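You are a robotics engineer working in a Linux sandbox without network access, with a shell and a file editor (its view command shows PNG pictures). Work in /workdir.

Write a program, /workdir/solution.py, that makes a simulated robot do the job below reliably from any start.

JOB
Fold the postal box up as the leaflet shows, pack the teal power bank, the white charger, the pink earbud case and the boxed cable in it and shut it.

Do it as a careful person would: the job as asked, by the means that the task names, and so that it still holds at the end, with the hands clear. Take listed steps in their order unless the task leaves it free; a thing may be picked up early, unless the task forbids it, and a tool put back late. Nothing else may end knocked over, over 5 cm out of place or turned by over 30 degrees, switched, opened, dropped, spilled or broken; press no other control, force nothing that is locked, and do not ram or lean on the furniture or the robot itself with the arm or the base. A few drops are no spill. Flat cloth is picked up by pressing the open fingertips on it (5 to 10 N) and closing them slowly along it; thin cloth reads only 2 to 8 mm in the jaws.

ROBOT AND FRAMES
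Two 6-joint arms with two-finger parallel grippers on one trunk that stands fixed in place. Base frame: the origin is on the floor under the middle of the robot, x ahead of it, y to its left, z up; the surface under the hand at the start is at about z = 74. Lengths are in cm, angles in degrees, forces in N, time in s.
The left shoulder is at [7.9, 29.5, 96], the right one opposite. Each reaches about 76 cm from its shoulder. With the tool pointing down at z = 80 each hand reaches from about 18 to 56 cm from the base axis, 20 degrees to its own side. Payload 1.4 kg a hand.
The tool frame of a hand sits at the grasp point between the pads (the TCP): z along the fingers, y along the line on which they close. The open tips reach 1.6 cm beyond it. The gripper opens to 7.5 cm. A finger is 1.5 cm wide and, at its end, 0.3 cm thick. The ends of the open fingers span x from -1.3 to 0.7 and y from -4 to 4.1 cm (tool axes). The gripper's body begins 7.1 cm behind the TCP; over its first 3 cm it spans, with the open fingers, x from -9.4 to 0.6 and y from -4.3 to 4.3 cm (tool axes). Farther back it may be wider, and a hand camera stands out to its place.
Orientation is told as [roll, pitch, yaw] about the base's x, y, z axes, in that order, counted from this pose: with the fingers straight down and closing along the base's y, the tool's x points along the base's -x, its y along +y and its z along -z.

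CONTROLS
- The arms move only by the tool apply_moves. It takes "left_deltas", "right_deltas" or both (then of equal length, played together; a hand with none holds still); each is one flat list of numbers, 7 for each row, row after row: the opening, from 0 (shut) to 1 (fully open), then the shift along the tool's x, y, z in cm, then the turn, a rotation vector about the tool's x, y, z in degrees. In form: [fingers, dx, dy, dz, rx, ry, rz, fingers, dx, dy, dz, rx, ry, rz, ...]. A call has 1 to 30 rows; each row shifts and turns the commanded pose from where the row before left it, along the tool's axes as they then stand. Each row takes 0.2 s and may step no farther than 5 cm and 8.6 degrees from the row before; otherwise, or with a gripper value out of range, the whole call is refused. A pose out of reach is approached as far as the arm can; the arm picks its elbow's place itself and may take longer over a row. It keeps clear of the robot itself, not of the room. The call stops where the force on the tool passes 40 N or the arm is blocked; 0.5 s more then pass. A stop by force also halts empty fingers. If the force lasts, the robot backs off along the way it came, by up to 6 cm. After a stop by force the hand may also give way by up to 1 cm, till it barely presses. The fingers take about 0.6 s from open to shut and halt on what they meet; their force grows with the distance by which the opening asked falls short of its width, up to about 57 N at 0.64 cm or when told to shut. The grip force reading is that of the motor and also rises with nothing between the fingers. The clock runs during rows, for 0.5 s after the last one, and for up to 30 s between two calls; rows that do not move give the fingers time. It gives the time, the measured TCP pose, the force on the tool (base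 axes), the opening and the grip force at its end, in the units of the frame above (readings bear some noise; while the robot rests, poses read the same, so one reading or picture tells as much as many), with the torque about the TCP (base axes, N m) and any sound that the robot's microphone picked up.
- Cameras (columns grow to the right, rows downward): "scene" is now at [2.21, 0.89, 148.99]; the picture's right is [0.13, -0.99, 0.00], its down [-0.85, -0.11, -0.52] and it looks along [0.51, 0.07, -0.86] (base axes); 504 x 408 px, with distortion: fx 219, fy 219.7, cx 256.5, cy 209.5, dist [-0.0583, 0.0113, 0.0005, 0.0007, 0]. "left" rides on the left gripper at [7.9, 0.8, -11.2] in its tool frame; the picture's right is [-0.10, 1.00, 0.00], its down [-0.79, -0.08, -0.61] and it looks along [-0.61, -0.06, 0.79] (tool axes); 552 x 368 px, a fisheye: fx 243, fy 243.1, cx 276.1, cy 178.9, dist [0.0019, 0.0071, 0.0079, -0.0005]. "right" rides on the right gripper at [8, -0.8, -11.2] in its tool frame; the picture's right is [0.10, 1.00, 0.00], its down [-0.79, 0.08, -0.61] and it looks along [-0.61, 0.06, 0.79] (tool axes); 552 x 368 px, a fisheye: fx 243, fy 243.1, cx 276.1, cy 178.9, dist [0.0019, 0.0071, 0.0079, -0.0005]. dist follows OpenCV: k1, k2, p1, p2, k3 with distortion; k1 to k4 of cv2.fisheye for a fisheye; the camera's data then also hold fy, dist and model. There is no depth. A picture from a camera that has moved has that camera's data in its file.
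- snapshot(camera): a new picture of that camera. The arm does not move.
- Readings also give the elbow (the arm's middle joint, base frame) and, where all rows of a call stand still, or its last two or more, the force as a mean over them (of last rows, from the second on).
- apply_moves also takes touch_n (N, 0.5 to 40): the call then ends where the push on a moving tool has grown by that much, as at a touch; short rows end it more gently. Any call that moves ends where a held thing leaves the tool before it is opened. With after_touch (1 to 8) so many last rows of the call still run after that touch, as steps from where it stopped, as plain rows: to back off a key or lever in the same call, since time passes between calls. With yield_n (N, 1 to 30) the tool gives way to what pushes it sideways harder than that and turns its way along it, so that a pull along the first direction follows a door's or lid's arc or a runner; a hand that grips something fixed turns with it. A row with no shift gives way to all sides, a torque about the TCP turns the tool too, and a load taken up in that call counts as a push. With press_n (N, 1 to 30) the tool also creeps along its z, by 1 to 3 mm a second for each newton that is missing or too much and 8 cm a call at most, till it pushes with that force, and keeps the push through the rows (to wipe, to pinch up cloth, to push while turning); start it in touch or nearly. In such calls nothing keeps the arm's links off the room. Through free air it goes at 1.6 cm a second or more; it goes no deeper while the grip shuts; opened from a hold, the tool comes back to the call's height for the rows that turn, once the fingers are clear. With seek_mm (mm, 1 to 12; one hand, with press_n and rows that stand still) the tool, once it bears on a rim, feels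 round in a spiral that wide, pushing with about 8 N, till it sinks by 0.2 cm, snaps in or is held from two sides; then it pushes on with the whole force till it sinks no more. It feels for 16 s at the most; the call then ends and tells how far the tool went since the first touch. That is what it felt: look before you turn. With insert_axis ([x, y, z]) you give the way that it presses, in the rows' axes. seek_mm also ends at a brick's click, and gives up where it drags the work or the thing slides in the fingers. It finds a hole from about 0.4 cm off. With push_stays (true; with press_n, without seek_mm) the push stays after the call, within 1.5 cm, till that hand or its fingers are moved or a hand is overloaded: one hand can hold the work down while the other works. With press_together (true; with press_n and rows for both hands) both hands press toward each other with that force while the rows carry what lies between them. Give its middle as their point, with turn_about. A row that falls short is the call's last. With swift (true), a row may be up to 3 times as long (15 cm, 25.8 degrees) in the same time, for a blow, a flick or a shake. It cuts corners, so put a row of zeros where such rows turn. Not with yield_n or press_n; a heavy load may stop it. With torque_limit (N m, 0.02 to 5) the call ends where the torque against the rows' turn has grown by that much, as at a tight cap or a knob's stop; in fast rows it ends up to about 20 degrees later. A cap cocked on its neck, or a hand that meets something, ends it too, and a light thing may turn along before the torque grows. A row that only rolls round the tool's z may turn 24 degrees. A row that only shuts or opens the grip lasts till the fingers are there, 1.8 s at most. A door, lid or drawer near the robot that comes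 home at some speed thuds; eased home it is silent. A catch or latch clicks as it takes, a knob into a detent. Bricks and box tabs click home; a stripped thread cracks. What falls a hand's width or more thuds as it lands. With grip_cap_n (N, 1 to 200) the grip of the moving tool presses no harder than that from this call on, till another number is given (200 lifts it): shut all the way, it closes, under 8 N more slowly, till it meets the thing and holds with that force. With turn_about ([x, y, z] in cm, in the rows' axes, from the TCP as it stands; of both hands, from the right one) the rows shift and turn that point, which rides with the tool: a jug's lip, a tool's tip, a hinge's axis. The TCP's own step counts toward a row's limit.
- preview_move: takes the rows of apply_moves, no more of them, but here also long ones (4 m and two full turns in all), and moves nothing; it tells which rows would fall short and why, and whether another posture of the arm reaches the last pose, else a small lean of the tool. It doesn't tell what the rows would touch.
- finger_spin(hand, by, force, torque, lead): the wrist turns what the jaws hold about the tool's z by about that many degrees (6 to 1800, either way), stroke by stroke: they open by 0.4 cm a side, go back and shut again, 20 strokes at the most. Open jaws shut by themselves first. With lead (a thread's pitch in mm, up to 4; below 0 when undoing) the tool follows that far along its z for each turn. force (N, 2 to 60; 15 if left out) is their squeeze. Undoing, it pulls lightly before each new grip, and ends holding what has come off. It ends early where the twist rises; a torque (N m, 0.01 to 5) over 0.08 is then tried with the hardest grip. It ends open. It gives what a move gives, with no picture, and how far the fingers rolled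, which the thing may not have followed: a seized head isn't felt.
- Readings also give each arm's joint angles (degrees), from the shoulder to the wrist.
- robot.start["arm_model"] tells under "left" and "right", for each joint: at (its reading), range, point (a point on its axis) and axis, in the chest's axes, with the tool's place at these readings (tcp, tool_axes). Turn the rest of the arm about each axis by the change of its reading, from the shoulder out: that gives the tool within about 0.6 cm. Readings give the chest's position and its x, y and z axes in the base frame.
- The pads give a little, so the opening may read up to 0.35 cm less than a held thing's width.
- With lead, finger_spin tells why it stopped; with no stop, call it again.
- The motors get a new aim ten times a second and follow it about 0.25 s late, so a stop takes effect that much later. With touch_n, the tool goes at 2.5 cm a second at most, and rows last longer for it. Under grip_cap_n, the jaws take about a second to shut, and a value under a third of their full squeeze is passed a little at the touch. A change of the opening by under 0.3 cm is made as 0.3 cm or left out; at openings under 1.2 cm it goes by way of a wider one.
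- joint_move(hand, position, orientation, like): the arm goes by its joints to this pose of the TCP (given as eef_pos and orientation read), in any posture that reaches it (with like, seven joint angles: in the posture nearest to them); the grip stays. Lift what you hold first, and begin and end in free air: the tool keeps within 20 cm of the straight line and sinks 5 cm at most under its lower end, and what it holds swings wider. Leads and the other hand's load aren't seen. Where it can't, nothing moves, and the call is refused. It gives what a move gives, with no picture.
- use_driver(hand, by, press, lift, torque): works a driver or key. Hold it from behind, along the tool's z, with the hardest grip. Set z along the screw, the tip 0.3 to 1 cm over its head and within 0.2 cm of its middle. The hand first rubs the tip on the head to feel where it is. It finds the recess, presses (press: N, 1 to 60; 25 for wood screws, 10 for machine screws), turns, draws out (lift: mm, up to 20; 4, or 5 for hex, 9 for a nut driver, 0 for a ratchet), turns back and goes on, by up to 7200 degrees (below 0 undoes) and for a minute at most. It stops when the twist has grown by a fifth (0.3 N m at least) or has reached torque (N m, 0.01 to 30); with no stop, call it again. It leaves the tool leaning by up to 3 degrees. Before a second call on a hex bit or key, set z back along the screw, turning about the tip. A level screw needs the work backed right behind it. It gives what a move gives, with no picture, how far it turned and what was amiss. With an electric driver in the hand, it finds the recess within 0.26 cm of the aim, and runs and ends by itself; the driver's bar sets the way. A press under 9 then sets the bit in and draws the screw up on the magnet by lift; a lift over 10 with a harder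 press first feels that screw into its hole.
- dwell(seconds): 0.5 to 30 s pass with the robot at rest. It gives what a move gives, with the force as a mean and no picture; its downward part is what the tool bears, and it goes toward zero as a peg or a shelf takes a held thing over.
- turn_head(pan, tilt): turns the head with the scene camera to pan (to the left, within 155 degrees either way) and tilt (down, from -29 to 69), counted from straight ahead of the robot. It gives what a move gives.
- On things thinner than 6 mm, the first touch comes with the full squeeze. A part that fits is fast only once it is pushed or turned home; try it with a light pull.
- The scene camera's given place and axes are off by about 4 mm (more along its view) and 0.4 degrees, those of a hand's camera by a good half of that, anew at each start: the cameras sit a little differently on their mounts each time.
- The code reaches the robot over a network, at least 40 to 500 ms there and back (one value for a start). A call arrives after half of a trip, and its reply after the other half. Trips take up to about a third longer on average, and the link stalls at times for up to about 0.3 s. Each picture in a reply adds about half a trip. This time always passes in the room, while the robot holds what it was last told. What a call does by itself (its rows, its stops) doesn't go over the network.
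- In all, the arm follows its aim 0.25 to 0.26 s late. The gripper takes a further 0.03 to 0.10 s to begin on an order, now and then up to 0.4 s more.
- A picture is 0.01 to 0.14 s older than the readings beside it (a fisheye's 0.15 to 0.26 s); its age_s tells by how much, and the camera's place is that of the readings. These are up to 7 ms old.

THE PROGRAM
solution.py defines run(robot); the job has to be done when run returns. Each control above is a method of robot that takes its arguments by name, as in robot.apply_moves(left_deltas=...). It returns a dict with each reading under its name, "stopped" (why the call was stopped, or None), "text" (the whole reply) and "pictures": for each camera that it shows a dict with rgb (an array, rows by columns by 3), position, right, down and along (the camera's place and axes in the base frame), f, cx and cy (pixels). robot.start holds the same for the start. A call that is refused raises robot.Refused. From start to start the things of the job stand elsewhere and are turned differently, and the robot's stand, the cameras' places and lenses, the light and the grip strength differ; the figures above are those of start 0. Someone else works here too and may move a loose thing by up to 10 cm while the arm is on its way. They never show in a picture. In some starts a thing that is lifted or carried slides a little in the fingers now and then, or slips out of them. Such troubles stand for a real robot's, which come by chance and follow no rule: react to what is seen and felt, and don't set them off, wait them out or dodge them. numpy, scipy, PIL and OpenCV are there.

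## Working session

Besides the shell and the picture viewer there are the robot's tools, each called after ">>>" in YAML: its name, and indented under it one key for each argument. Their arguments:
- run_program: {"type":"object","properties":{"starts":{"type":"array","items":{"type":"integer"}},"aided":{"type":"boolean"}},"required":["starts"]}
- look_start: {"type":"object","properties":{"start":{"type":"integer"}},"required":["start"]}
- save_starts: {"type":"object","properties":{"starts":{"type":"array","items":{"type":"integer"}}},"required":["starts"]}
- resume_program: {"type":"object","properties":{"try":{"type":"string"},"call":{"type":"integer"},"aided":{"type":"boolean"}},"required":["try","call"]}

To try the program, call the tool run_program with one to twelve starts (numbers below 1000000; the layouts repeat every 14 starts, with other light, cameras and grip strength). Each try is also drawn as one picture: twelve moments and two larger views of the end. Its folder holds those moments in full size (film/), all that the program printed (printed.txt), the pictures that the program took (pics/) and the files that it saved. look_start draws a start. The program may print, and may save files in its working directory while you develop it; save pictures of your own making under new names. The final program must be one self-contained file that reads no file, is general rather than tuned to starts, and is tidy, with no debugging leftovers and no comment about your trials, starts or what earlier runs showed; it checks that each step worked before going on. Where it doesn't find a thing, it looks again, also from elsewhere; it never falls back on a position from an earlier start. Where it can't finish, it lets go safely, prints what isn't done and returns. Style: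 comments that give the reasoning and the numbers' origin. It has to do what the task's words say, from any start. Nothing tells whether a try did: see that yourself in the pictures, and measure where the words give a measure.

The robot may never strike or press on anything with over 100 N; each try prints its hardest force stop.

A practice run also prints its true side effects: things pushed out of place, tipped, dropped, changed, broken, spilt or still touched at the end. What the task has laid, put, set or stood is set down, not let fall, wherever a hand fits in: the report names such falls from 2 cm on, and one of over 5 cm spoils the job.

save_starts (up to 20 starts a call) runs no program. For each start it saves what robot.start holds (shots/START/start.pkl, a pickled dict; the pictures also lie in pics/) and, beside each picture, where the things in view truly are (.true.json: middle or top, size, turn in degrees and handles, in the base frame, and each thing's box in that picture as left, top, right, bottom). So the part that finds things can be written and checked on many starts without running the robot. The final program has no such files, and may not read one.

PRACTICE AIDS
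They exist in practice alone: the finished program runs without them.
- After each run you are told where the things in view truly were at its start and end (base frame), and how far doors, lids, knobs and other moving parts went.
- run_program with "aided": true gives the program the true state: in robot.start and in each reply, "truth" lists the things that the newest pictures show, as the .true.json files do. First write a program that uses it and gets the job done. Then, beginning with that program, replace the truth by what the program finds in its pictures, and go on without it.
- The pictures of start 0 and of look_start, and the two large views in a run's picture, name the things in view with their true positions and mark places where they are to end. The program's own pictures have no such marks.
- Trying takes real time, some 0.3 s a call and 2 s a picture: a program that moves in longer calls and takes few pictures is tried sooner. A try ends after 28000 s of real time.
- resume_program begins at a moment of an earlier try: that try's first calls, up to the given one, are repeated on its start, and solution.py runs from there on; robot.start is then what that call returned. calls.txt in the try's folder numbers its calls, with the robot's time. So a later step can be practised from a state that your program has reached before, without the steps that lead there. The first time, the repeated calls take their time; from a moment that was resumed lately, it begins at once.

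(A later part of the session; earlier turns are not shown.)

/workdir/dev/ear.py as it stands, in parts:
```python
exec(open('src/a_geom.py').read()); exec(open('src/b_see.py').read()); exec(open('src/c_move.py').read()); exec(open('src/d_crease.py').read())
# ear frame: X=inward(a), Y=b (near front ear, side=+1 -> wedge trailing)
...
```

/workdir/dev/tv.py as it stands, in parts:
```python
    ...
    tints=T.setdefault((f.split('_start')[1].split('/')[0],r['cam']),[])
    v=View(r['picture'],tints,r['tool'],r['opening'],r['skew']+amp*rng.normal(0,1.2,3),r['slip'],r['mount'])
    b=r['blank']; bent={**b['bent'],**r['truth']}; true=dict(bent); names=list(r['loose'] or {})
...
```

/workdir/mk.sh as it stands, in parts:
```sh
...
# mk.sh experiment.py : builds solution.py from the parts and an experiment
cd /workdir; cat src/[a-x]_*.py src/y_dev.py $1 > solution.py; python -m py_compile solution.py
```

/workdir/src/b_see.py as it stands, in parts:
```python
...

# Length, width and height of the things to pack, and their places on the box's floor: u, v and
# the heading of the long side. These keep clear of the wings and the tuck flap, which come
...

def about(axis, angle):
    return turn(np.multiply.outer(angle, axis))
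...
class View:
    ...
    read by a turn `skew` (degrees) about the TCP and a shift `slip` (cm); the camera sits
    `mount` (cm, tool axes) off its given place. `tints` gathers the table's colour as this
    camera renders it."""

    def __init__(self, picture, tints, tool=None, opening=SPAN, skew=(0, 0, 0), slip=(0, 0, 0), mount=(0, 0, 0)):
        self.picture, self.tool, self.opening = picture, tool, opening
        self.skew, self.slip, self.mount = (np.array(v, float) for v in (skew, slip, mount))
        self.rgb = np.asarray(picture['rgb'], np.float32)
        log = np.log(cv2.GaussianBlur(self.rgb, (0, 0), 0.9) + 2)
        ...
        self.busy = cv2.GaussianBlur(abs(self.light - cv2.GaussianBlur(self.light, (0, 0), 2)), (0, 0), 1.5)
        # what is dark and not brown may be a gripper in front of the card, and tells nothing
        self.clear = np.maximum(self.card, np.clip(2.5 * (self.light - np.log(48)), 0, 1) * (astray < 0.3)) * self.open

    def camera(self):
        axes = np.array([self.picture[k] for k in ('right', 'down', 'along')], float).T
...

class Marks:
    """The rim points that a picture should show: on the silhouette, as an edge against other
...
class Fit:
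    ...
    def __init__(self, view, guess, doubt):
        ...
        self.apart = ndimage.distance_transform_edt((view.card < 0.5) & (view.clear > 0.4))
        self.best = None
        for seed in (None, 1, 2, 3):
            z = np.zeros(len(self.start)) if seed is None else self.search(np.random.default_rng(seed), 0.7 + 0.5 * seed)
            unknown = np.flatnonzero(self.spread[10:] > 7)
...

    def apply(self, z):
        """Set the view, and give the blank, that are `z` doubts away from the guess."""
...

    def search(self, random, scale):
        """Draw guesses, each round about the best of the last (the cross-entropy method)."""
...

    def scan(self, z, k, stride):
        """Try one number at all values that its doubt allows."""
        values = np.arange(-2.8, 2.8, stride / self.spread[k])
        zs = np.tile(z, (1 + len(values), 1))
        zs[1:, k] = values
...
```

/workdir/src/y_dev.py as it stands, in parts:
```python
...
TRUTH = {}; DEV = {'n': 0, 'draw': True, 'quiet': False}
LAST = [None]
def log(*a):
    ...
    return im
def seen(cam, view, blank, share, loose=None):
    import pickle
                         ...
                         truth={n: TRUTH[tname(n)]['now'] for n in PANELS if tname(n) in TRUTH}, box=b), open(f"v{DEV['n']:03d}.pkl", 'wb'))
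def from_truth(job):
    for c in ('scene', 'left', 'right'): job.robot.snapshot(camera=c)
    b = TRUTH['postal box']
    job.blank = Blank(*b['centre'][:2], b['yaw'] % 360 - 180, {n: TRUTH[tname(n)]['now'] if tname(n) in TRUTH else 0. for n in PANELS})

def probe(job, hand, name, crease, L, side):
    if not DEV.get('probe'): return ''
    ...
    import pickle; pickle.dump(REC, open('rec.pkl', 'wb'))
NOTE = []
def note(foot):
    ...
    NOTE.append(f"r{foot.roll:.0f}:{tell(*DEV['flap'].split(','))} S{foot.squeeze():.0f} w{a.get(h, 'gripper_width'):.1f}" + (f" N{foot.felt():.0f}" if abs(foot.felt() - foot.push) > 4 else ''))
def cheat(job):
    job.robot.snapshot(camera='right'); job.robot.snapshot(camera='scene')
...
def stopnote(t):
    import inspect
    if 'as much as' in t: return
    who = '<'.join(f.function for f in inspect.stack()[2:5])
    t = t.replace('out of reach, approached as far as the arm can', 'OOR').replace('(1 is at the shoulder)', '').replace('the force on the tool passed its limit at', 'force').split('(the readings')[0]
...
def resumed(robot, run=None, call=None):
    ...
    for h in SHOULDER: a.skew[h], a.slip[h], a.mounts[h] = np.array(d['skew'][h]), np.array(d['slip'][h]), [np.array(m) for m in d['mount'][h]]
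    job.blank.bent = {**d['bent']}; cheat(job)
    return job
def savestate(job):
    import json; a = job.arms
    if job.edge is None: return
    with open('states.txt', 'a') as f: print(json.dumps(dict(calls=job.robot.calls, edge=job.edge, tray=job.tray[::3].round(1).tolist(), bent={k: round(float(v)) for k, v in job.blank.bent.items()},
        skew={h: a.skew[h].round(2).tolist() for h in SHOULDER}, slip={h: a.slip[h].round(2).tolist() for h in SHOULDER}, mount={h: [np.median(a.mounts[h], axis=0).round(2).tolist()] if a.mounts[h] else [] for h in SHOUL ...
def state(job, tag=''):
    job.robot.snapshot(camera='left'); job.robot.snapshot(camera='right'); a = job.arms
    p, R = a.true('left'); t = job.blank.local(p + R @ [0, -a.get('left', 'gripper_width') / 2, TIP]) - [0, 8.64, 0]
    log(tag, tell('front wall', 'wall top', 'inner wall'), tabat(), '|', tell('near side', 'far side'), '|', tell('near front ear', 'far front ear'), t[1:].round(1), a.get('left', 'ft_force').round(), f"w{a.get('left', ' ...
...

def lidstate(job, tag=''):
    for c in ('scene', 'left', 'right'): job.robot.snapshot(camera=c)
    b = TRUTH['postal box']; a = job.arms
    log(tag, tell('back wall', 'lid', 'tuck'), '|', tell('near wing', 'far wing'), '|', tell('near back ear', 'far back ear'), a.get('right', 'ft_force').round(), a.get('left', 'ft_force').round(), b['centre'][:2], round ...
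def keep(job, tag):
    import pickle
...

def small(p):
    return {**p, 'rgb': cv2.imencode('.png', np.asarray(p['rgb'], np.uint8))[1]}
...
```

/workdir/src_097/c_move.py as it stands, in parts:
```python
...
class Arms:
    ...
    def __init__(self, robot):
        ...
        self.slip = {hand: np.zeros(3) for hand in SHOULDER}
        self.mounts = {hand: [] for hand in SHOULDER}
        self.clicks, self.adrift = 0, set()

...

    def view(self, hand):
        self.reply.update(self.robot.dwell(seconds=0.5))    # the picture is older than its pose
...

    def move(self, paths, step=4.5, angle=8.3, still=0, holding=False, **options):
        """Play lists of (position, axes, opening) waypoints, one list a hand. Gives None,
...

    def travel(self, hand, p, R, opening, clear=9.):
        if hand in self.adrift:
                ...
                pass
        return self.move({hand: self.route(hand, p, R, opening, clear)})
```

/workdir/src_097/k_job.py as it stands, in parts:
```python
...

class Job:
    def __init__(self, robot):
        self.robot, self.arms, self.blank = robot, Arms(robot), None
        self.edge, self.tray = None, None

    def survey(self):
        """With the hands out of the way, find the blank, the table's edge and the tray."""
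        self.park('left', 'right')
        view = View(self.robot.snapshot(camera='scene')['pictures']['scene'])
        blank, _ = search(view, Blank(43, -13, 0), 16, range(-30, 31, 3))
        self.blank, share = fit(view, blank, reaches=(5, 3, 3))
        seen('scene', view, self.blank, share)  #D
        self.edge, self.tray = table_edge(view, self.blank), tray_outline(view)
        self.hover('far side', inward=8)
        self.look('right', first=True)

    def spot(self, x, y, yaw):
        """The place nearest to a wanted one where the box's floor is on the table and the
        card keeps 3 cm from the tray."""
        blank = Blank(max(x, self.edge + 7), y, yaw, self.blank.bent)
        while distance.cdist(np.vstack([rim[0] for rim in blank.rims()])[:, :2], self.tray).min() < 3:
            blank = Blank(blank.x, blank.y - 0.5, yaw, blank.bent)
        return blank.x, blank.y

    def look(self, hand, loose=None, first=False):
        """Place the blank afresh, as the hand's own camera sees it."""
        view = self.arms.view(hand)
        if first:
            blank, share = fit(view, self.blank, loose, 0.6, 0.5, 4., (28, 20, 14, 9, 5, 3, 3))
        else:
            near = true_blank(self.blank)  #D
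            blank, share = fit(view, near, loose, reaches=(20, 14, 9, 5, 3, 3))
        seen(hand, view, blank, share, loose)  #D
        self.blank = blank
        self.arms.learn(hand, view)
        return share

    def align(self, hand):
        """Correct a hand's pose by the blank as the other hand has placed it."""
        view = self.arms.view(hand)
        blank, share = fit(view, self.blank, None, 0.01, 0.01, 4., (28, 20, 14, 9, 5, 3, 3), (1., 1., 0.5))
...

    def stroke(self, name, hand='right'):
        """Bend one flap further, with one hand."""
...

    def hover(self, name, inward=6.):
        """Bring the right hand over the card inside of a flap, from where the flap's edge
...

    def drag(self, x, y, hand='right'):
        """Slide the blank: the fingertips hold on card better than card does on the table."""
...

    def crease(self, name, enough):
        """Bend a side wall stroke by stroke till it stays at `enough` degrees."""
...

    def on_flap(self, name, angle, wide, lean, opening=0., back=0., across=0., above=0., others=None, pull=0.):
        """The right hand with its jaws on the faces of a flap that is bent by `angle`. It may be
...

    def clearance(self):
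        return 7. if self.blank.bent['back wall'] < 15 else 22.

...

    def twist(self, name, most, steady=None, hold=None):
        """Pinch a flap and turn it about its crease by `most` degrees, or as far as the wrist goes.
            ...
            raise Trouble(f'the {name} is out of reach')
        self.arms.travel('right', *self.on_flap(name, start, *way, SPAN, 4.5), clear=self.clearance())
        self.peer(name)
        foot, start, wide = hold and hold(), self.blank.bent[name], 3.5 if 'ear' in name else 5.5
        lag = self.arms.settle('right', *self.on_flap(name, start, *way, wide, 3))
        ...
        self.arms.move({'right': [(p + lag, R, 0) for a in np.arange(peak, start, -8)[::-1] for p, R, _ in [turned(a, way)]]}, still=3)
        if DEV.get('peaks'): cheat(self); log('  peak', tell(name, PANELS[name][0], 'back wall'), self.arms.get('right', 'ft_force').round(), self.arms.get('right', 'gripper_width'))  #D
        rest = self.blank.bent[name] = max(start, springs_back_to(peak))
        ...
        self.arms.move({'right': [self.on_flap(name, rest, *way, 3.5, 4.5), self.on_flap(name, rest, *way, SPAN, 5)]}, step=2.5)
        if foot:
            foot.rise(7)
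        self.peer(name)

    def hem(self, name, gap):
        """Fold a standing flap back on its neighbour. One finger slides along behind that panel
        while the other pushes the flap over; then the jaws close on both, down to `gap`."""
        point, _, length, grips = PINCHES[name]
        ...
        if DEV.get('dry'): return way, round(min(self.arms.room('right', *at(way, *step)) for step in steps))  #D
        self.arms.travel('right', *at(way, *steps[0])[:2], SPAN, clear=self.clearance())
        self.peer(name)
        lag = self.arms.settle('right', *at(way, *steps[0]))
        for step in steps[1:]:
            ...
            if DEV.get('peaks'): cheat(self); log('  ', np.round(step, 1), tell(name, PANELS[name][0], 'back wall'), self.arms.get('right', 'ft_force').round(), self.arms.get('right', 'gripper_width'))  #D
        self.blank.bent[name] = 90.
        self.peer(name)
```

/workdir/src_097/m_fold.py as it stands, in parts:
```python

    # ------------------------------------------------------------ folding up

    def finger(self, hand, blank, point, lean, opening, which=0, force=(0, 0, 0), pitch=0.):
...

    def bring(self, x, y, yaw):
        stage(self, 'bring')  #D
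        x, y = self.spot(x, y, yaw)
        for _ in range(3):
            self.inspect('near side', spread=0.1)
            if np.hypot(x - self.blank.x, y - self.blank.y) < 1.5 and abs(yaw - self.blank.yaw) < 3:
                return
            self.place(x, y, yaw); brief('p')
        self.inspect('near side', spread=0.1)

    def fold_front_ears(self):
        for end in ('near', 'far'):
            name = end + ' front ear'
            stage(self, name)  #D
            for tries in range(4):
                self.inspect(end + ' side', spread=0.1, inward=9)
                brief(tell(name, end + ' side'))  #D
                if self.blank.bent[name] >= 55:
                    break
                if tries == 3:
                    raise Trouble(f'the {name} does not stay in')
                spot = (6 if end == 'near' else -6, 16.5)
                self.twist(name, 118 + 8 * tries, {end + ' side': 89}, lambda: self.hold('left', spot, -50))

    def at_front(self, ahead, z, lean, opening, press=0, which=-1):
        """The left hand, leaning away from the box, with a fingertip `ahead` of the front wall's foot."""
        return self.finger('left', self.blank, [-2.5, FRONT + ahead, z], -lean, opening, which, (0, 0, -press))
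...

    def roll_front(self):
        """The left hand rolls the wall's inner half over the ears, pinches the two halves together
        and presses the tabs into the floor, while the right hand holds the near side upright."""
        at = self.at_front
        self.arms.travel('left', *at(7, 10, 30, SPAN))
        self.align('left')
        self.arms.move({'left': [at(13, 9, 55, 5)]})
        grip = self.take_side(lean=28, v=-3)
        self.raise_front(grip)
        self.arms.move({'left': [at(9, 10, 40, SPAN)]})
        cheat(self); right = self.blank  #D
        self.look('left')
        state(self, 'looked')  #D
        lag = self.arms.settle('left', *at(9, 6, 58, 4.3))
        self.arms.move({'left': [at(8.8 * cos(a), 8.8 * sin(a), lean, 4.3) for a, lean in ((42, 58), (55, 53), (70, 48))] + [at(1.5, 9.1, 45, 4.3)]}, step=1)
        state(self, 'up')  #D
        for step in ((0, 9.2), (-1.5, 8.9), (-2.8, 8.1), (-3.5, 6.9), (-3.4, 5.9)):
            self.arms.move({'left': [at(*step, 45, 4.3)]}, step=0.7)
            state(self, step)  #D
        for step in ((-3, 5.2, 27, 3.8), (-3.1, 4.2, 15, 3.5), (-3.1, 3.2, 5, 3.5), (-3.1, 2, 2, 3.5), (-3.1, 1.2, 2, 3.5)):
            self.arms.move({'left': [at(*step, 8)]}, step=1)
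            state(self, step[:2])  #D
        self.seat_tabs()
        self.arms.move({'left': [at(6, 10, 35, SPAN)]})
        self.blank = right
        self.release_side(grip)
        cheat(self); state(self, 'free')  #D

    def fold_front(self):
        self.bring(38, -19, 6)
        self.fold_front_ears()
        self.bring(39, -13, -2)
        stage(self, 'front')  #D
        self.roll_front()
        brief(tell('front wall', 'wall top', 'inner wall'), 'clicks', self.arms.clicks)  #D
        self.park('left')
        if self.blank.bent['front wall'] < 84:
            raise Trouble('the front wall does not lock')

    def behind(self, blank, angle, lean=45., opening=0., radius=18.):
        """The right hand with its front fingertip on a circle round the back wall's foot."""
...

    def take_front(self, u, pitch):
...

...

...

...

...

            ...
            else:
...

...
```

View /workdir/tmp/o.png

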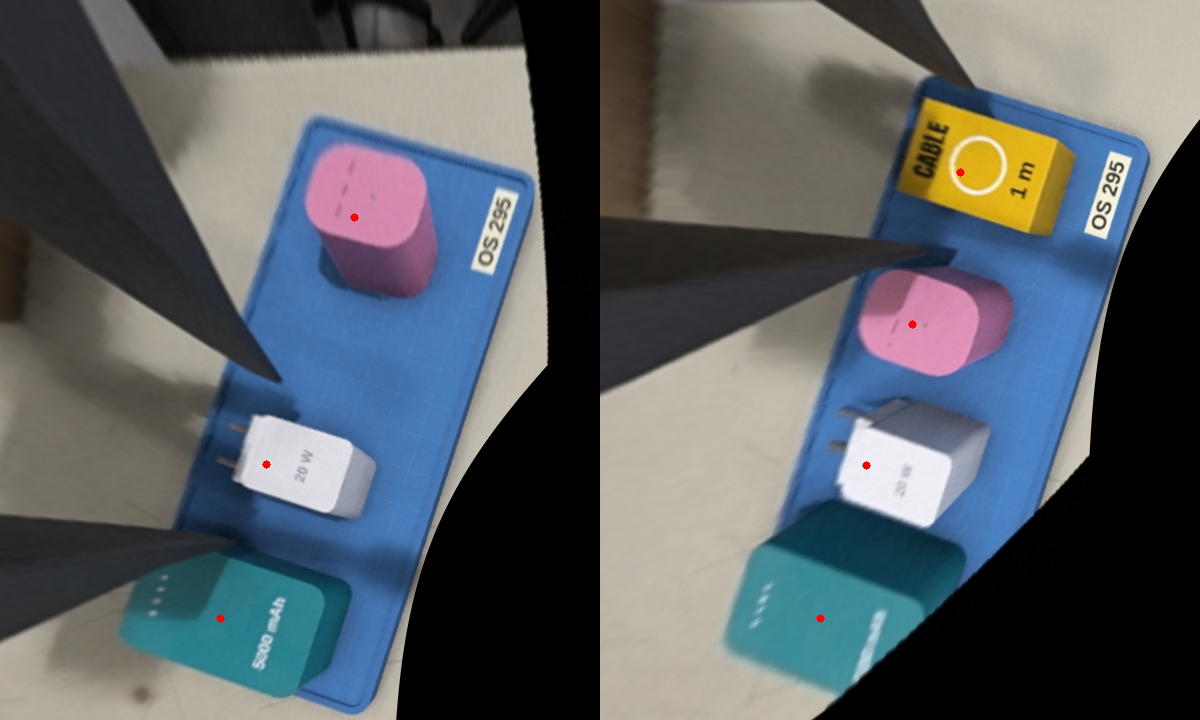

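```bash
cd /workdir; python - <<'P'
s=open('src/b_see.py').read()
a=s.index("# Length, width and height of the things"); b=s.index("def about(axis")
s=s[:a]+'''# The things to pack. Length, width and height (of the charger, without its prongs) and how much
# of each corner is cut off; then the place on the box's floor: u, v and the heading of the long
# side. The places keep clear of the wings and the tuck flap, which come down inside the walls,
# and leave gaps for the fingers. Last, the hue as a window of angles, and the least saturation.
ITEMS = {'teal power bank': ((9.2, 5.6, 2.0, 0.5), (2.7, -3.3, 180), (165, 199, 0.35)),
         'white charger': ((5.4, 3.6, 2.0, 0.3), (-5., -2.9, 90), None),
         'pink earbud case': ((5.6, 4.4, 2.1, 0.9), (-4., 3.9, 180), (300, 355, 0.22)),
         'boxed cable': ((7.0, 4.8, 1.8, 0.), (3.5, 3.2, 180), (70, 95, 0.6))}
TRAY = 0.7              # the tray's height


'''+s[b:]
s=s.replace('''    `mount` (cm, tool axes) off its given place. `tints` gathers the table's colour as this
    camera renders it."""

    def __init__(self, picture, tints, tool=None,''','''    `mount` (cm, tool axes) off its given place. `tints` gathers the table's colour as this
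    camera renders it; `limbs` are points of the arms that may be in the way."""

    def __init__(self, picture, tints, limbs=(), tool=None,''')
a=s.index("        # what is dark and not brown may"); b=s.index("    def camera(self):")
s=s[:a]+'''        # within 7 cm of an arm, only card and table can be trusted to be what they seem
        self.armless = np.ones_like(self.open)
        for point in limbs:
            size = picture['f'] * 7 / np.linalg.norm(point - self.camera()[0])
            cv2.circle(self.armless, np.int32(self.project(point[None])[0].clip(-2000, 2000)), int(size), 0, -1)
        table = (abs(self.red) < 0.06) & (abs(self.yellow) < 0.07) & (self.light > np.log(40))
        self.clear = np.maximum(np.maximum(self.card, table), self.armless * (astray < 0.3)) * self.open

'''+s[b:]
a=s.index("    def search(self, random, scale):"); b=s.index("    def scan(self")
s=s[:a]+s[b:]
s=s.replace("self.search(np.random.default_rng(seed), 0.7 + 0.5 * seed)","search(self.overlap, (0.7 + 0.5 * seed) * (self.spread > 0), seed)")
s=s.replace('''class Marks:''','''def search(score, spread, seed=0):
    """Where `score` is highest: guesses are drawn round zero, then round the best of each
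    draw (the cross-entropy method)."""
    random, mean, cover = np.random.default_rng(seed), 0. * spread, np.diag(spread**2.)
    for _ in range(12):
        guesses = random.multivariate_normal(mean, cover, 64)
        best = guesses[np.argsort(-score(guesses))[:10]]
        cover, mean = 0.45 * cover + 0.55 * np.cov(best.T) + 0.3 * np.outer(*[best.mean(axis=0) - mean] * 2), best.mean(axis=0)
    return mean


class Marks:''')
s+='''

def colour_votes(view, name):
    """For each pixel: 1 if it has a thing's colour, -1 if it has another, 0 if it can't tell."""
    red, yellow = view.red + 0.035, view.yellow + 0.115     # from white rather than from the table
    hue, saturation = np.degrees(np.arctan2(yellow, red)) % 360, np.hypot(red, yellow)
    if ITEMS[name][2]:
        low, high, least = ITEMS[name][2]
        like = np.float32((hue > low) & (hue < high) & (saturation > least) & (view.light > np.log(18)))
        unlike = 1 - like
    else:
        # the charger's top outshines the table; its sides take on the colour of what it lies on
        bright = np.clip((view.light - np.percentile(view.light[view.open > 0], 85) + 0.55) / 0.6, 0, 1)
        like = np.float32(bright * (saturation < 0.065))
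        unlike = 1. * ((saturation > 0.3) | (abs(view.red) < 0.04) & (abs(view.yellow) < 0.04) | (view.card > 0.8))
    like = cv2.morphologyEx(like, cv2.MORPH_CLOSE, np.ones((3, 3)))
    return view.open * (like - unlike * (1 - like) * np.maximum(view.armless, view.light > np.log(70)))


def find_item(view, name, near, support):
    """Look for a thing within 13 cm of the points `near`. `support` tells the height of its
    foot at a place. Gives the middle of its foot and the heading of its long side, or None."""
    (length, width, height, cut), votes, eye = ITEMS[name][0], colour_votes(view, name), view.camera()[0]
    spots = grid(*(np.arange(min(along) - 15, max(along) + 15, 0.4) for along in np.transpose(near)), TABLE + 2.4)
    like = np.maximum(sample(votes, view.project(spots)), 0)
    blobs = ndimage.gaussian_filter(like, 3) - ndimage.gaussian_filter(like, 9)
    blobs *= distance.cdist(spots.reshape(-1, 3)[:, :2], near).min(axis=1).reshape(blobs.shape) < 13
    peaks = (blobs == ndimage.maximum_filter(blobs, 11)) & (blobs > 0.15)
    corners = np.array([(a * (length / 2 - cut * k), b * (width / 2 - cut * (1 - k))) for a in (-1, 1) for b in (-1, 1) for k in (0, 1)])
    cell, found = 0.1, []
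    for spot in spots[peaks][np.argsort(-blobs[peaks])[:3]]:
        # the picture as it falls on the plane of the thing's top
        top = support(spot) + height
        origin = (eye + (spot - eye) * (eye[2] - top) / (eye[2] - spot[2]))[:2] - 9
        plan = sample(votes, view.project(grid(*(origin[:, None] + np.arange(0, 18, cell)), top)))

        def covered(x, y, heading):
            rim = origin + 9 + [x, y] + corners @ about(Z, heading)[:2, :2].T
            foot = eye[:2] + (rim - eye[:2]) * (eye[2] - top) / (eye[2] - top + height)
            hull = cv2.convexHull(np.int32((np.r_[rim, foot] - origin)[:, ::-1] / cell + 0.5))
            return cv2.fillConvexPoly(np.zeros(plan.shape, np.uint8), hull, 1) > 0

        def score(guesses):
            return np.array([plan[covered(*guess)].sum() for guess in guesses])

        # a squarish thing also fits fairly well when turned by a right angle
        tries = [base + search(lambda more: score(base + more), np.array([0.8, 0.8, 20])) for base in np.outer((0, 60, 120), Z)]
        best = tries[np.argmax(score(tries))]
        inside = covered(*best)
        beside = ndimage.binary_dilation(inside, iterations=12) & ~inside
        quality = (plan[inside].sum() - np.maximum(plan[beside], 0).sum()) / inside.sum()
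        found.append((quality, np.array([*origin + 9 + best[:2], top - height]), best[2]))
    quality, *place = max(found, key=lambda one: one[0], default=(0,))
    ITEMLOG[:] = [round(one[0], 2) for one in found]  #D
    return place if quality > 0.25 else None
'''
open('src/b_see.py','w').write(s)
s=open('src/y_dev.py').read()
s=s.replace("LAST = [None]","LAST = [None]; ITEMLOG = []")
open('src/y_dev.py','w').write(s)
s=open('dev/tv.py').read()
s=s.replace("tints,r['tool']","tints,r.get('limbs',()),r['tool']")
open('dev/tv.py','w').write(s)
P
cat > tmp/z.py <<'P'
exec(open('/workdir/dev/off.py').read()); exec(open('/workdir/dev/data.py').read())
import json,sys,time
np.set_printoptions(precision=1)
for s in range(14):
    st=pickle.load(open(f'shots/{s}/start.pkl','rb'))
    tr={t['name']:t for t in (lambda t:t['things'] if isinstance(t,dict) else t)(json.load(open(f'shots/{s}/pics/000_scene.true.json')))}
    limbs=[]
    for h in SHOULDER:
        p,R=np.array(st[h+'_eef_pos']),Rotation.from_euler('xyz',st[h+'_orientation'],degrees=True).as_matrix()@DOWN
        pts=joints(h,p,R)[2][0]; limbs+=list(balls(h,p,R))+list(np.linspace(pts[1],pts[2],5))+list(np.linspace(pts[2],pts[3],5))
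    v=View(st['pictures']['scene'],[],limbs); t=time.time()
    F=Fit(v,Blank(43,-13,0),dict(place=6,yaw=12,skew=0,slip=0)); b=tr['postal box']; t=time.time()-t
    tray=tray_outline(v); out=[]
    for n in ITEMS:
        f=find_item(v,n,tray,lambda p:74.7)
        out+=[f"{n[:2]} "+(f"{(f[0]-tr[n]['centre'])[:2]} {(f[1]-tr[n]['yaw'])%180-90:.0f}" if f and n in tr else 'NO')+str(ITEMLOG)]
    print(s,f'{F.share:.2f} {t:.1f}s',np.array([F.blank.x,F.blank.y,F.blank.yaw])-[*b['centre'][:2],b['yaw']%360-180],*out)
for f in sorted(glob.glob('runs/096_start9/i*.pkl')):
    r=load(f); v=View(r['picture'],[],(),r['tool'],r['opening'],r['skew'],r['slip'],r['mount']); n=r['tag'].rsplit(' ',1)[0]; t=r['truth'][n]; t0=time.time()
    g=find_item(v,n,[np.array(t['centre'][:2])+[3,-4]],lambda p:t['foot_top_z'][0])
    print(r['tag'],(f"{(g[0]-t['centre'])[:2]} {(g[1]-t['yaw'])%180-90:.0f}" if g else 'NO'),ITEMLOG,round(time.time()-t0,1))
P
python tmp/z.py
```

```text
0 0.91 1.2s [-0.5  0.1 -0. ] te [-0.5  0.3] 0[0.77, 0.78] wh [0.1 1. ] -3[0.51, 0.42, 0.36] pi [-0.1  0.4] -1[0.64] bo [-0.5  0.1] -17[0.37]
1 0.86 1.1s [ 0.3 -0.2 -0.6] te [ 0.6 -0.2] 5[0.65, 0.65] wh [0.8 1. ] -1[0.54, 0.12, 0.28] pi [0.7 0.1] 4[0.67] bo [ 0.3 -0.1] 8[0.5]
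2 0.82 1.2s [0.1 0.1 0.2] te [-0.1 -0. ] -1[0.81, 0.8] wh [-0.2 -0.5] 1[0.54, 0.2, 0.19] pi [ 0. -0.] -3[0.62] bo [-0.4 -0.2] -12[0.32]
3 0.86 1.1s [-0.4 -0.3 -0.8] te [ 0.1 -0.3] 0[0.83, 0.83] wh [ 0.9 -0.9] -1[0.43, 0.33, 0.22] pi [ 0.6 -0.3] -2[0.52] bo NO[0.06]
4 0.91 1.1s [0.5 0.2 0.3] te [0.1 0.1] 1[0.78, 0.77] wh [0.7 1. ] 4[0.55, 0.33, 0.39] pi [0.3 0.2] -8[0.67] bo [ 0.1 -0.2] -4[0.58]
5 0.86 1.2s [ 0.6  0.8 -0.2] te [0.6 1.1] -0[0.85, 0.86] wh [-31.1  18.7] 24[0.39, 0.38, 0.46] pi [0.6 0.7] -13[0.55] bo [0.1 0.4] -7[0.58]
6 0.87 1.2s [-0.5  0.3  0.7] te [0.1 0.3] 1[0.85, 0.85] wh [ 0.7 -0.5] -4[0.44, 0.26, 0.21] pi [0.6 0.5] 9[0.66] bo [0.1 0.3] 9[0.42]
7 0.87 1.1s [-0.3  0.9 -0.6] te [-0.2  0.7] 0[0.83, 0.82] wh [0.1 0. ] -1[0.52, 0.37, 0.35] pi [-0.   0.9] 10[0.62] bo [-0.3  0.9] 12[0.39]
8 0.84 1.1s [ 0.8  0.4 -0. ] te [0.7 0.2] -1[0.73, 0.72] wh [1.1 1.2] 1[0.48, -0.11] pi [1.1 0.2] 4[0.64] bo [0.8 0.2] 3[0.5]
9 0.83 1.2s [ 0.3 -0.3 -0.4] te [ 0.5 -0. ] 2[0.61] wh [1.2 1. ] -4[0.34, 0.32, 0.14] pi [ 0.8 -0.1] -17[0.6] bo [ 0.3 -0.3] -7[0.57]
10 0.88 1.2s [-0.4  0.9 -0.7] te [0.1 0.8] -1[0.79, 0.78] wh [-17.1  -3.1] 24[0.29, 0.6, 0.22] pi [-0.4  0.2] -23[0.37] bo [-0.6  1.3] 4[0.45]
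11 0.91 1.2s [ 0.1  0.2 -0.5] te [0.2 0.4] 1[0.79, 0.79] wh [0.7 1.3] -3[0.55, 0.29, 0.2] pi [0.4 0.4] 5[0.68] bo [0.  0.2] 6[0.61]
12 0.86 1.2s [ 1.   0.1 -0.1] te [1.5 0.6] 2[0.82, 0.83] wh [1.9 1.5] 1[0.55, 0.15, 0.22] pi [1.4 0.7] -1[0.74] bo [0.9 0.4] -5[0.53]
13 0.92 1.2s [0.8 0.7 0. ] te [0.7 0.6] -0[0.79, 0.79] wh [1.3 1.5] -1[0.49, 0.38, -0.02] pi [1.  0.6] -16[0.56] bo [0.6 0.5] -11[0.45]
boxed cable above [-0.4  0.8] -1 [0.87, 0.87] 0.2
boxed cable close [-0.5  0.6] -1 [0.86, 0.86] 0.2
boxed cable over [ 1.8 -0.5] -1 [0.64, 0.64, 0.65] 0.3
boxed cable left [ 1.2 -0.9] -2 [0.66, 0.67] 0.2
pink earbud case above [-0.6  0.8] -2 [0.88] 0.1
pink earbud case close [-0.7  0.6] -2 [0.8] 0.1
pink earbud case over [-0.6 -1.2] -19 [0.56] 0.1
pink earbud case left [-0.2 -1.2] -19 [0.6] 0.1
white charger above [-0.   1.5] -1 [0.81] 0.1
white charger close [-0.1  1.3] -2 [0.76] 0.1
white charger over [-0.9 -0.9] 3 [0.72, 0.72] 0.2
white charger left [-0.9 -0.7] 4 [0.84] 0.1
teal power bank above [1.  1.4] -0 [0.83] 0.1
teal power bank close [0.8 1.4] -0 [0.83] 0.1
teal power bank over [ 0.4 -0.3] 2 [0.7, 0.7] 0.2
teal power bank left [ 0.4 -0.3] 1 [0.77, 0.77] 0.2
```

```bash
cd /workdir; python - <<'P'
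s=open('src/b_see.py').read()
s=s.replace("(70, 95, 0.6))}","(69, 100, 0.5))}")
s=s.replace("        like = np.float32(bright * (saturation < 0.065))","        like = np.float32(bright * (saturation < 0.075))")
s=s.replace("unlike = 1. * ((saturation > 0.3)","unlike = 1. * ((saturation > 0.25)")
s=s.replace("    like = cv2.morphologyEx(like, cv2.MORPH_CLOSE, np.ones((3, 3)))\n","    like = cv2.morphologyEx(like, cv2.MORPH_CLOSE, np.ones((5, 5)))     # over the print\n")
s=s.replace("""        quality = (plan[inside].sum() - np.maximum(plan[beside], 0).sum()) / inside.sum()
""","""        quality = min(plan[inside].mean(), 0.15 - plan[beside].mean())
""")
s=s.replace("return place if quality > 0.25 else None","return place if quality > 0.33 else None")
open('src/b_see.py','w').write(s)
P
python tmp/z.py | cut -c1-230
```

```text
0 0.91 1.1s [-0.5  0.1 -0. ] te [-0.5  0.3] 0[0.78, 0.78] wh [0.1 0.9] -2[0.52, 0.2, 0.21] pi [-0.1  0.4] -1[0.64] bo [-0.5 -0. ] -12[0.55]
1 0.86 1.2s [ 0.3 -0.2 -0.6] te [ 0.6 -0.2] 5[0.67, 0.68] wh [0.8 1. ] 2[0.53, 0.02, -0.8] pi [0.7 0.1] 4[0.67] bo [ 0.3 -0. ] 7[0.61]
2 0.82 1.3s [0.1 0.1 0.2] te [-0.1 -0. ] -1[0.81, 0.8] wh [-0.2 -0.6] 1[0.55, 0.26, 0.08] pi [ 0. -0.] -3[0.62] bo [-0.3 -0.2] -9[0.42]
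3 0.86 1.3s [-0.4 -0.3 -0.8] te [ 0.1 -0.3] 0[0.84, 0.83] wh [ 0.8 -0.8] -8[0.43, -0.81, 0.22] pi [ 0.6 -0.3] -2[0.52] bo NO[0.3]
4 0.91 1.3s [0.5 0.2 0.3] te [0.1 0.1] 1[0.78, 0.77] wh [0.7 1. ] 4[0.53, -0.54, -0.66] pi [0.3 0.2] -8[0.67] bo [ 0.2 -0.1] -1[0.65]
5 0.86 1.3s [ 0.6  0.8 -0.2] te [0.6 1.1] -0[0.86, 0.87] wh [1.3 2.1] 6[0.39, 0.28, 0.31] pi [0.6 0.8] -12[0.6] bo [0.2 0.6] -6[0.68]
6 0.87 1.3s [-0.5  0.3  0.7] te [0.1 0.3] 1[0.85, 0.85] wh [ 0.7 -0.4] -7[0.43, 0.26, 0.25] pi [0.6 0.5] 9[0.66] bo [0.4 0.2] 7[0.58]
7 0.87 1.3s [-0.3  0.9 -0.6] te [-0.2  0.7] 0[0.84, 0.82] wh [ 0.1 -0. ] 3[0.56, 0.23, 0.29] pi [-0.   0.9] 10[0.62] bo [-0.2  0.8] 11[0.54]
8 0.84 1.2s [ 0.8  0.4 -0. ] te [0.7 0.2] -1[0.73, 0.73] wh [1.1 1.2] 5[0.46, 0.24, 0.16] pi [1.1 0.2] 4[0.64] bo [0.8 0.3] 2[0.58]
9 0.83 1.2s [ 0.3 -0.3 -0.4] te [ 0.4 -0.1] 2[0.64] wh [1.3 1. ] -9[0.33, 0.13, -0.25] pi [ 0.8 -0.1] -17[0.64] bo [ 0.4 -0.2] -4[0.67]
10 0.88 1.2s [-0.4  0.9 -0.7] te [0.1 0.8] -1[0.79, 0.78] wh [7.9 5.9] 88[0.31, 0.35, 0.07] pi [-0.4  0.2] -23[0.4] bo [-0.3  1.2] 4[0.53]
11 0.91 1.2s [ 0.1  0.2 -0.5] te [0.2 0.4] 1[0.79, 0.79] wh [0.7 1.3] 1[0.55, -0.56, 0.3] pi [0.4 0.4] 5[0.68] bo [0.1 0.2] 3[0.68]
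12 0.86 1.2s [ 1.   0.1 -0.1] te [1.5 0.6] 2[0.83, 0.84] wh [1.9 1.4] -1[0.55, 0.22, -0.85] pi [1.4 0.7] -1[0.76] bo [1.  0.4] -5[0.64]
13 0.92 1.2s [0.8 0.7 0. ] te [0.7 0.6] -0[0.79, 0.8] wh [1.3 1.4] -3[0.5, 0.14, -0.62] pi [1.  0.6] -16[0.56] bo [0.7 0.6] -6[0.58]
boxed cable above [-0.4  0.8] -0 [0.97] 0.1
boxed cable close [-0.5  0.6] -1 [0.98, 0.98] 0.2
boxed cable over [ 1.7 -0.5] -1 [0.35, 0.34, 0.33] 0.3
boxed cable left [ 1.2 -0.9] -1 [0.67, 0.68] 0.2
pink earbud case above [-0.6  0.8] -2 [0.88] 0.1
pink earbud case close [-0.7  0.6] -2 [0.8] 0.1
pink earbud case over [-0.6 -1.2] -19 [0.58] 0.1
pink earbud case left [-0.2 -1.2] -19 [0.61] 0.1
white charger above [-0.   1.5] -1 [0.8] 0.1
white charger close [-0.1  1.3] -1 [0.77] 0.1
white charger over [-0.9 -0.8] 3 [0.55, 0.53] 0.2
white charger left [-0.9 -0.7] 4 [0.87] 0.1
teal power bank above [1.  1.3] -0 [0.88] 0.1
teal power bank close [0.8 1.4] -0 [0.85, 0.84] 0.2
teal power bank over [ 0.4 -0.3] 2 [0.72, 0.73] 0.2
teal power bank left [ 0.4 -0.3] 1 [0.79, 0.8] 0.2
```

```bash
cd /workdir; python - <<'P'
s=open('src/b_see.py').read()
s=s.replace("return place if quality > 0.33 else None","return place if quality > (0.33 if view.tool is None else 0.5) else None")
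a=s.index("        self.best = None\n"); b=s.index("    def apply(self, z):")
s=s[:a]+'''        unknown, tries = np.flatnonzero(self.spread[10:] > 7), []
        small = [self.names[k] for k in unknown if self.names[k].endswith(('wing', 'ear'))]
        # right fits match 0.75 to 0.9 of their marks; the worse the best so far, the wider the search
        for seed, (width, enough) in enumerate(((0, 1), (1.2, 0.8), (1.7, 0.76), (2.4, 0.68), (4, 0.62), (6, 0))):
            z = search(self.overlap, width * (self.spread > 0), seed) if width else np.zeros(len(self.start))
            z, _ = self.refine(z, (9, 5), small)
            if width and self.spread[1] > 0.5:
                z = self.scan(z, 1, 0.35)       # the silhouette says least along the box
            for k in unknown:
                z = self.scan(z, 10 + k, 3.5)
            z, blur = self.refine(z, (6, 4, 3))
            on, of = Marks(view, self.apply(z)).agreement()
            tries.append((1.4 * on - 0.4 * of + self.overlap(z[None])[0], on / max(of, 15), z, blur))
            _, self.share, z, blur = max(tries, key=lambda one: one[0])
            if self.share > enough:
                break
        self.blank, self.unsure = self.apply(z), dict(zip(self.names, (blur * self.spread)[10:]))

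'''+s[b:]
s=s.replace("        values = np.arange(-2.8, 2.8, stride / self.spread[k])\n","        values = np.arange(-3.3, 3.3, stride / self.spread[k])\n        values = values[abs(self.start[k] + values * self.spread[k] - 55) < 68]\n")
open('src/b_see.py','w').write(s)

s=open('src/c_move.py').read()
s=s.replace("""        self.mounts = {hand: [] for hand in SHOULDER}
""","""        self.mounts, self.lessons = ({hand: [] for hand in SHOULDER} for _ in range(2))
        self.tints = {camera: [] for camera in ('scene', *SHOULDER)}
""")
a=s.index("    def view(self, hand):"); b=s.index("    def move(self, paths")
s=s[:a]+'''    def limbs(self, hand):
        """Points along an arm, from its shoulder to its fingers."""
        points = joints(hand, *self.read(hand))[2][0]
        return [*np.linspace(points[1], points[2], 5), *np.linspace(points[2], points[3], 5), *balls(hand, *self.read(hand))]

    def view(self, camera):
        self.reply.update(self.robot.dwell(seconds=0.5))    # the picture is older than its pose
        picture = self.robot.snapshot(camera=camera)['pictures'][camera]
        limbs = [point for hand in SHOULDER if hand != camera for point in self.limbs(hand)]
        if camera == 'scene':
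            return View(picture, self.tints[camera], limbs)
        tool, mounts = self.read(camera), self.mounts[camera]
        view = View(picture, self.tints[camera], limbs, tool, self.get(camera, 'gripper_width'),
                    self.plane(camera, *tool) @ self.skew[camera], self.slip[camera])
        mount = view.find_mount() if view.opening > SPAN - 0.2 else None
        if mount is not None:
            mounts.append(mount)
        if mounts:
            view.mount = np.median(mounts, axis=0)
        return view

    def learn(self, hand, view):
        self.skew[hand], self.slip[hand] = self.plane(hand, *view.tool).T @ view.skew, view.slip.copy()
        self.lessons[hand].append((self.skew[hand], self.slip[hand]))

    def recall(self, hand):
        """Go back to the hand's usual correction, so that errors don't pile up from look to look."""
        if self.lessons[hand]:
            self.skew[hand], self.slip[hand] = np.median(self.lessons[hand], axis=0)

'''+s[b:]
s=s.replace("""    def travel(self, hand, p, R, opening, clear=9.):""","""    def travel(self, hand, p, R, opening, clear=9., **options):""").replace("        return self.move({hand: self.route(hand, p, R, opening, clear)})","        return self.move({hand: self.route(hand, p, R, opening, clear)}, **options)")
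open('src/c_move.py','w').write(s)

s=open('src/k_job.py').read()
a=s.index("class Job:"); b=s.index("    def stroke(self")
s=s[:a]+'''class Job:
    def __init__(self, robot):
        self.arms, self.blank, self.edge, self.tray = Arms(robot), None, None, None
        # while the left hand has the box: how it took it, its pose in the box's frame, and where it has put the box
        self.taken, self.grip, self.held = None, None, None
        self.robot = robot  #D

    # ------------------------------------------------------------ looking

    def survey(self):
        """With the hands out of the way, find the blank, the table's edge and the tray. The scene
        camera, good to 0.4 degrees and 0.6 cm, then tells the right hand how far off it reads."""
        self.park('left', 'right')
        view = self.arms.view('scene')
        guess = self.blank or Blank(43, -13, 0)     # the middle of the arms' reach; the search covers the table
        fit = Fit(view, guess, {**self.doubts(8), 'place': 6, 'yaw': 12, 'skew': 0, 'slip': 0})
        seen('scene', view, fit, guess, {})  #D
        if fit.share < 0.5:
            raise Trouble('the box is not to be seen')
        self.blank, self.tray = fit.blank, tray_outline(view)
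        self.edge = self.edge or table_edge(view, self.blank)
        self.hover('far side', inward=8)
        self.look('right', {'place': 0.6, 'yaw': 0.5, 'skew': 1.5 if self.arms.lessons['right'] else 4})

    def doubts(self, creases=2):
        """How far the blank may have changed unseen since the last look."""
        bent = self.blank.bent if self.blank else {}
        doubt = {name: creases for name in bent if bent[name] > 12}
        if 'back wall' in doubt:
            doubt.update({'back wall': creases + 3, 'lid': creases + 1})    # these sag and swing
        return {**doubt, 'place': 0.8, 'yaw': 2, 'tilt': 2} if self.held else doubt

    def look(self, hand, doubt=None):
        """Place the blank afresh, as a hand's own camera sees it."""
        self.arms.recall(hand)
        view, at = self.arms.view(hand), self.held or self.blank
        guess = Blank(at.x, at.y, at.yaw, self.blank.bent, at.tilt)
        fit = Fit(view, guess, {**self.doubts(), **(doubt or {})})
        seen(hand, view, fit, guess, {**self.doubts(), **(doubt or {})})  #D
        if fit.share < 0.5:
            raise Trouble('the box does not look as it should')
        self.blank = fit.blank
        self.arms.learn(hand, view)
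        return view

    def align(self, doubt=None):
        """Correct the left hand's pose by the blank as the right hand has placed it."""
        self.look('left', {'place': 0, 'yaw': 0, 'slip': 1, 'skew': 2 if self.arms.lessons['left'] else 4, **(doubt or {})})

    def hover(self, name, inward):
        """Bring the right hand over the card inside of a side wall."""
        out, (crease, side) = np.array([*PANELS[name][2], 0.]), SIDES[name]
        R = self.blank.axes() @ straddle(out, side, 0)
        spot = self.blank.world(np.array([*crease, 2]) - out * inward)
        self.arms.travel('right', *self.arms.raised('right', spot, R, self.clearance()), SPAN, self.clearance())

    def inspect(self, name, doubt=3):
        """Measure a side wall's angle. From inside, a wall at about 30 degrees moves along the
        line of sight, so a low one gets a second look from above its edge."""
        self.hover(name, 6)
        self.look('right', {name: doubt})
        if doubt > 7 and self.blank.bent[name] < 58:
            self.hover(name, -2.5)
            self.look('right', {name: 11})

    def clearance(self):
        """The height over the table at which fingertips pass over all of the card."""
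        return max(7., self.blank.rims()[0][:, 2].max() - TABLE + 2) if self.blank else 7.

    def park(self, *hands):
        """Put hands aside, where they hide nothing and the lid can't meet them."""
        for hand in hands:
            self.arms.travel(hand, np.array([24., 1.4 * SHOULDER[hand][1], 96.]), DOWN, SPAN, self.clearance())

    def spot(self, x, y, yaw):
        """The place nearest to a wanted one where the box's floor is on the table and the
        card keeps 3 cm from the tray."""
        blank = Blank(max(x, self.edge + 7), y, yaw, self.blank.bent)
        while distance.cdist(blank.rims()[0][:, :2], self.tray).min() < 3:
            blank = Blank(blank.x, blank.y - 0.5, yaw, blank.bent)
        return blank.x, blank.y

    # ------------------------------------------------------------ the side walls

'''+s[b:]
a=s.index("    def hover(self, name, inward=6.):"); b=s.index("    def drag(self")
s=s[:a]+s[b:]
a=s.index("    def crease(self, name, enough):"); b=s.index("    def on_flap(self")
s=s[:a]+'''    def crease(self, name):
        """Bend a side wall stroke by stroke. It stays at 82 degrees at best."""
        stage(self, name)  #D
        self.inspect(name)
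        for _ in range(9):
            before, place = self.blank.bent[name], self.spot(39, -15, self.blank.yaw)
            if before >= 79:
                return
            if np.hypot(place[0] - self.blank.x, place[1] - self.blank.y) > (2.5 if before < 35 else 5):
                self.drag(*place)
                self.inspect(name)
            self.stroke(name)
            self.inspect(name, 22)
            brief(f'{self.blank.bent[name]:.0f}/{tell(name)}')  #D
            if min(before, self.blank.bent[name]) > 70:
                return
        raise Trouble(f'the {name} does not stay bent')

    # ------------------------------------------------------------ small flaps

'''+s[b:]
a=s.index("    def clearance(self):\n        return 7. if"); b=s.index("    def twist(self")
s=s[:a]+s[b:]
s=s.replace("""clear=self.clearance())
        self.peer(name)
        foot,""","""self.clearance())
        self.look('right', {name: 3})
        foot,""")
s=s.replace("""        if foot:
            foot.rise(7)
        self.peer(name)
""","""        if foot:
            foot.rise(7)
        if 'wing' in name:
            # from where the hand is, the wing lines up with the box's side and can't be made out
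            self.arms.shift('right', self.blank.axes() @ X * -6 * PANELS[name][2][0], step=2.5)
        self.look('right', {name: 20, **{other: 6 for other in steady or {}}})
""")
s=s.replace("""SPAN, clear=self.clearance())
        self.peer(name)
""","""SPAN, self.clearance())
        self.look('right', {name: 4})
""")
s=s.replace("""        self.blank.bent[name] = 90.
        self.peer(name)""","""        self.blank.bent[name] = 88.
        self.look('right', {name: 15})""")
s=s.replace("if DEV.get('peaks'): cheat(self); log","if DEV.get('peaks'): peek(self); log")
open('src/k_job.py','w').write(s)

s=open('src/m_fold.py').read()
a=s.index("    def bring(self"); b=s.index("    def at_front(")
s=s[:a]+'''    def bring(self, x, y, yaw):
        stage(self, 'bring')  #D
        x, y = self.spot(x, y, yaw)
        self.inspect('near side')
        for _ in range(3):
            if np.hypot(x - self.blank.x, y - self.blank.y) < 1.5 and abs(yaw - self.blank.yaw) < 3:
                return
            self.place(x, y, yaw)
            self.inspect('near side')
            brief('p')  #D

    def fold_front_ears(self):
        """From about 50 degrees on, the rising front wall pushes an ear the rest of the way."""
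        for end, spot in (('near', (6, 16.5)), ('far', (-6, 16.5))):
            name = end + ' front ear'
            stage(self, name)  #D
            for peak in (118, 126, 134, None):
                if self.blank.bent[name] >= 52:
                    break
                if peak is None:
                    raise Trouble(f'the {name} does not stay in')
                self.bring(38, -19, 6)
                self.twist(name, peak, {end + ' side': 89}, lambda: self.hold('left', spot, -50))
                brief(f"{self.blank.bent[name]:.0f}/{tell(name)}")  #D

'''+s[b:]
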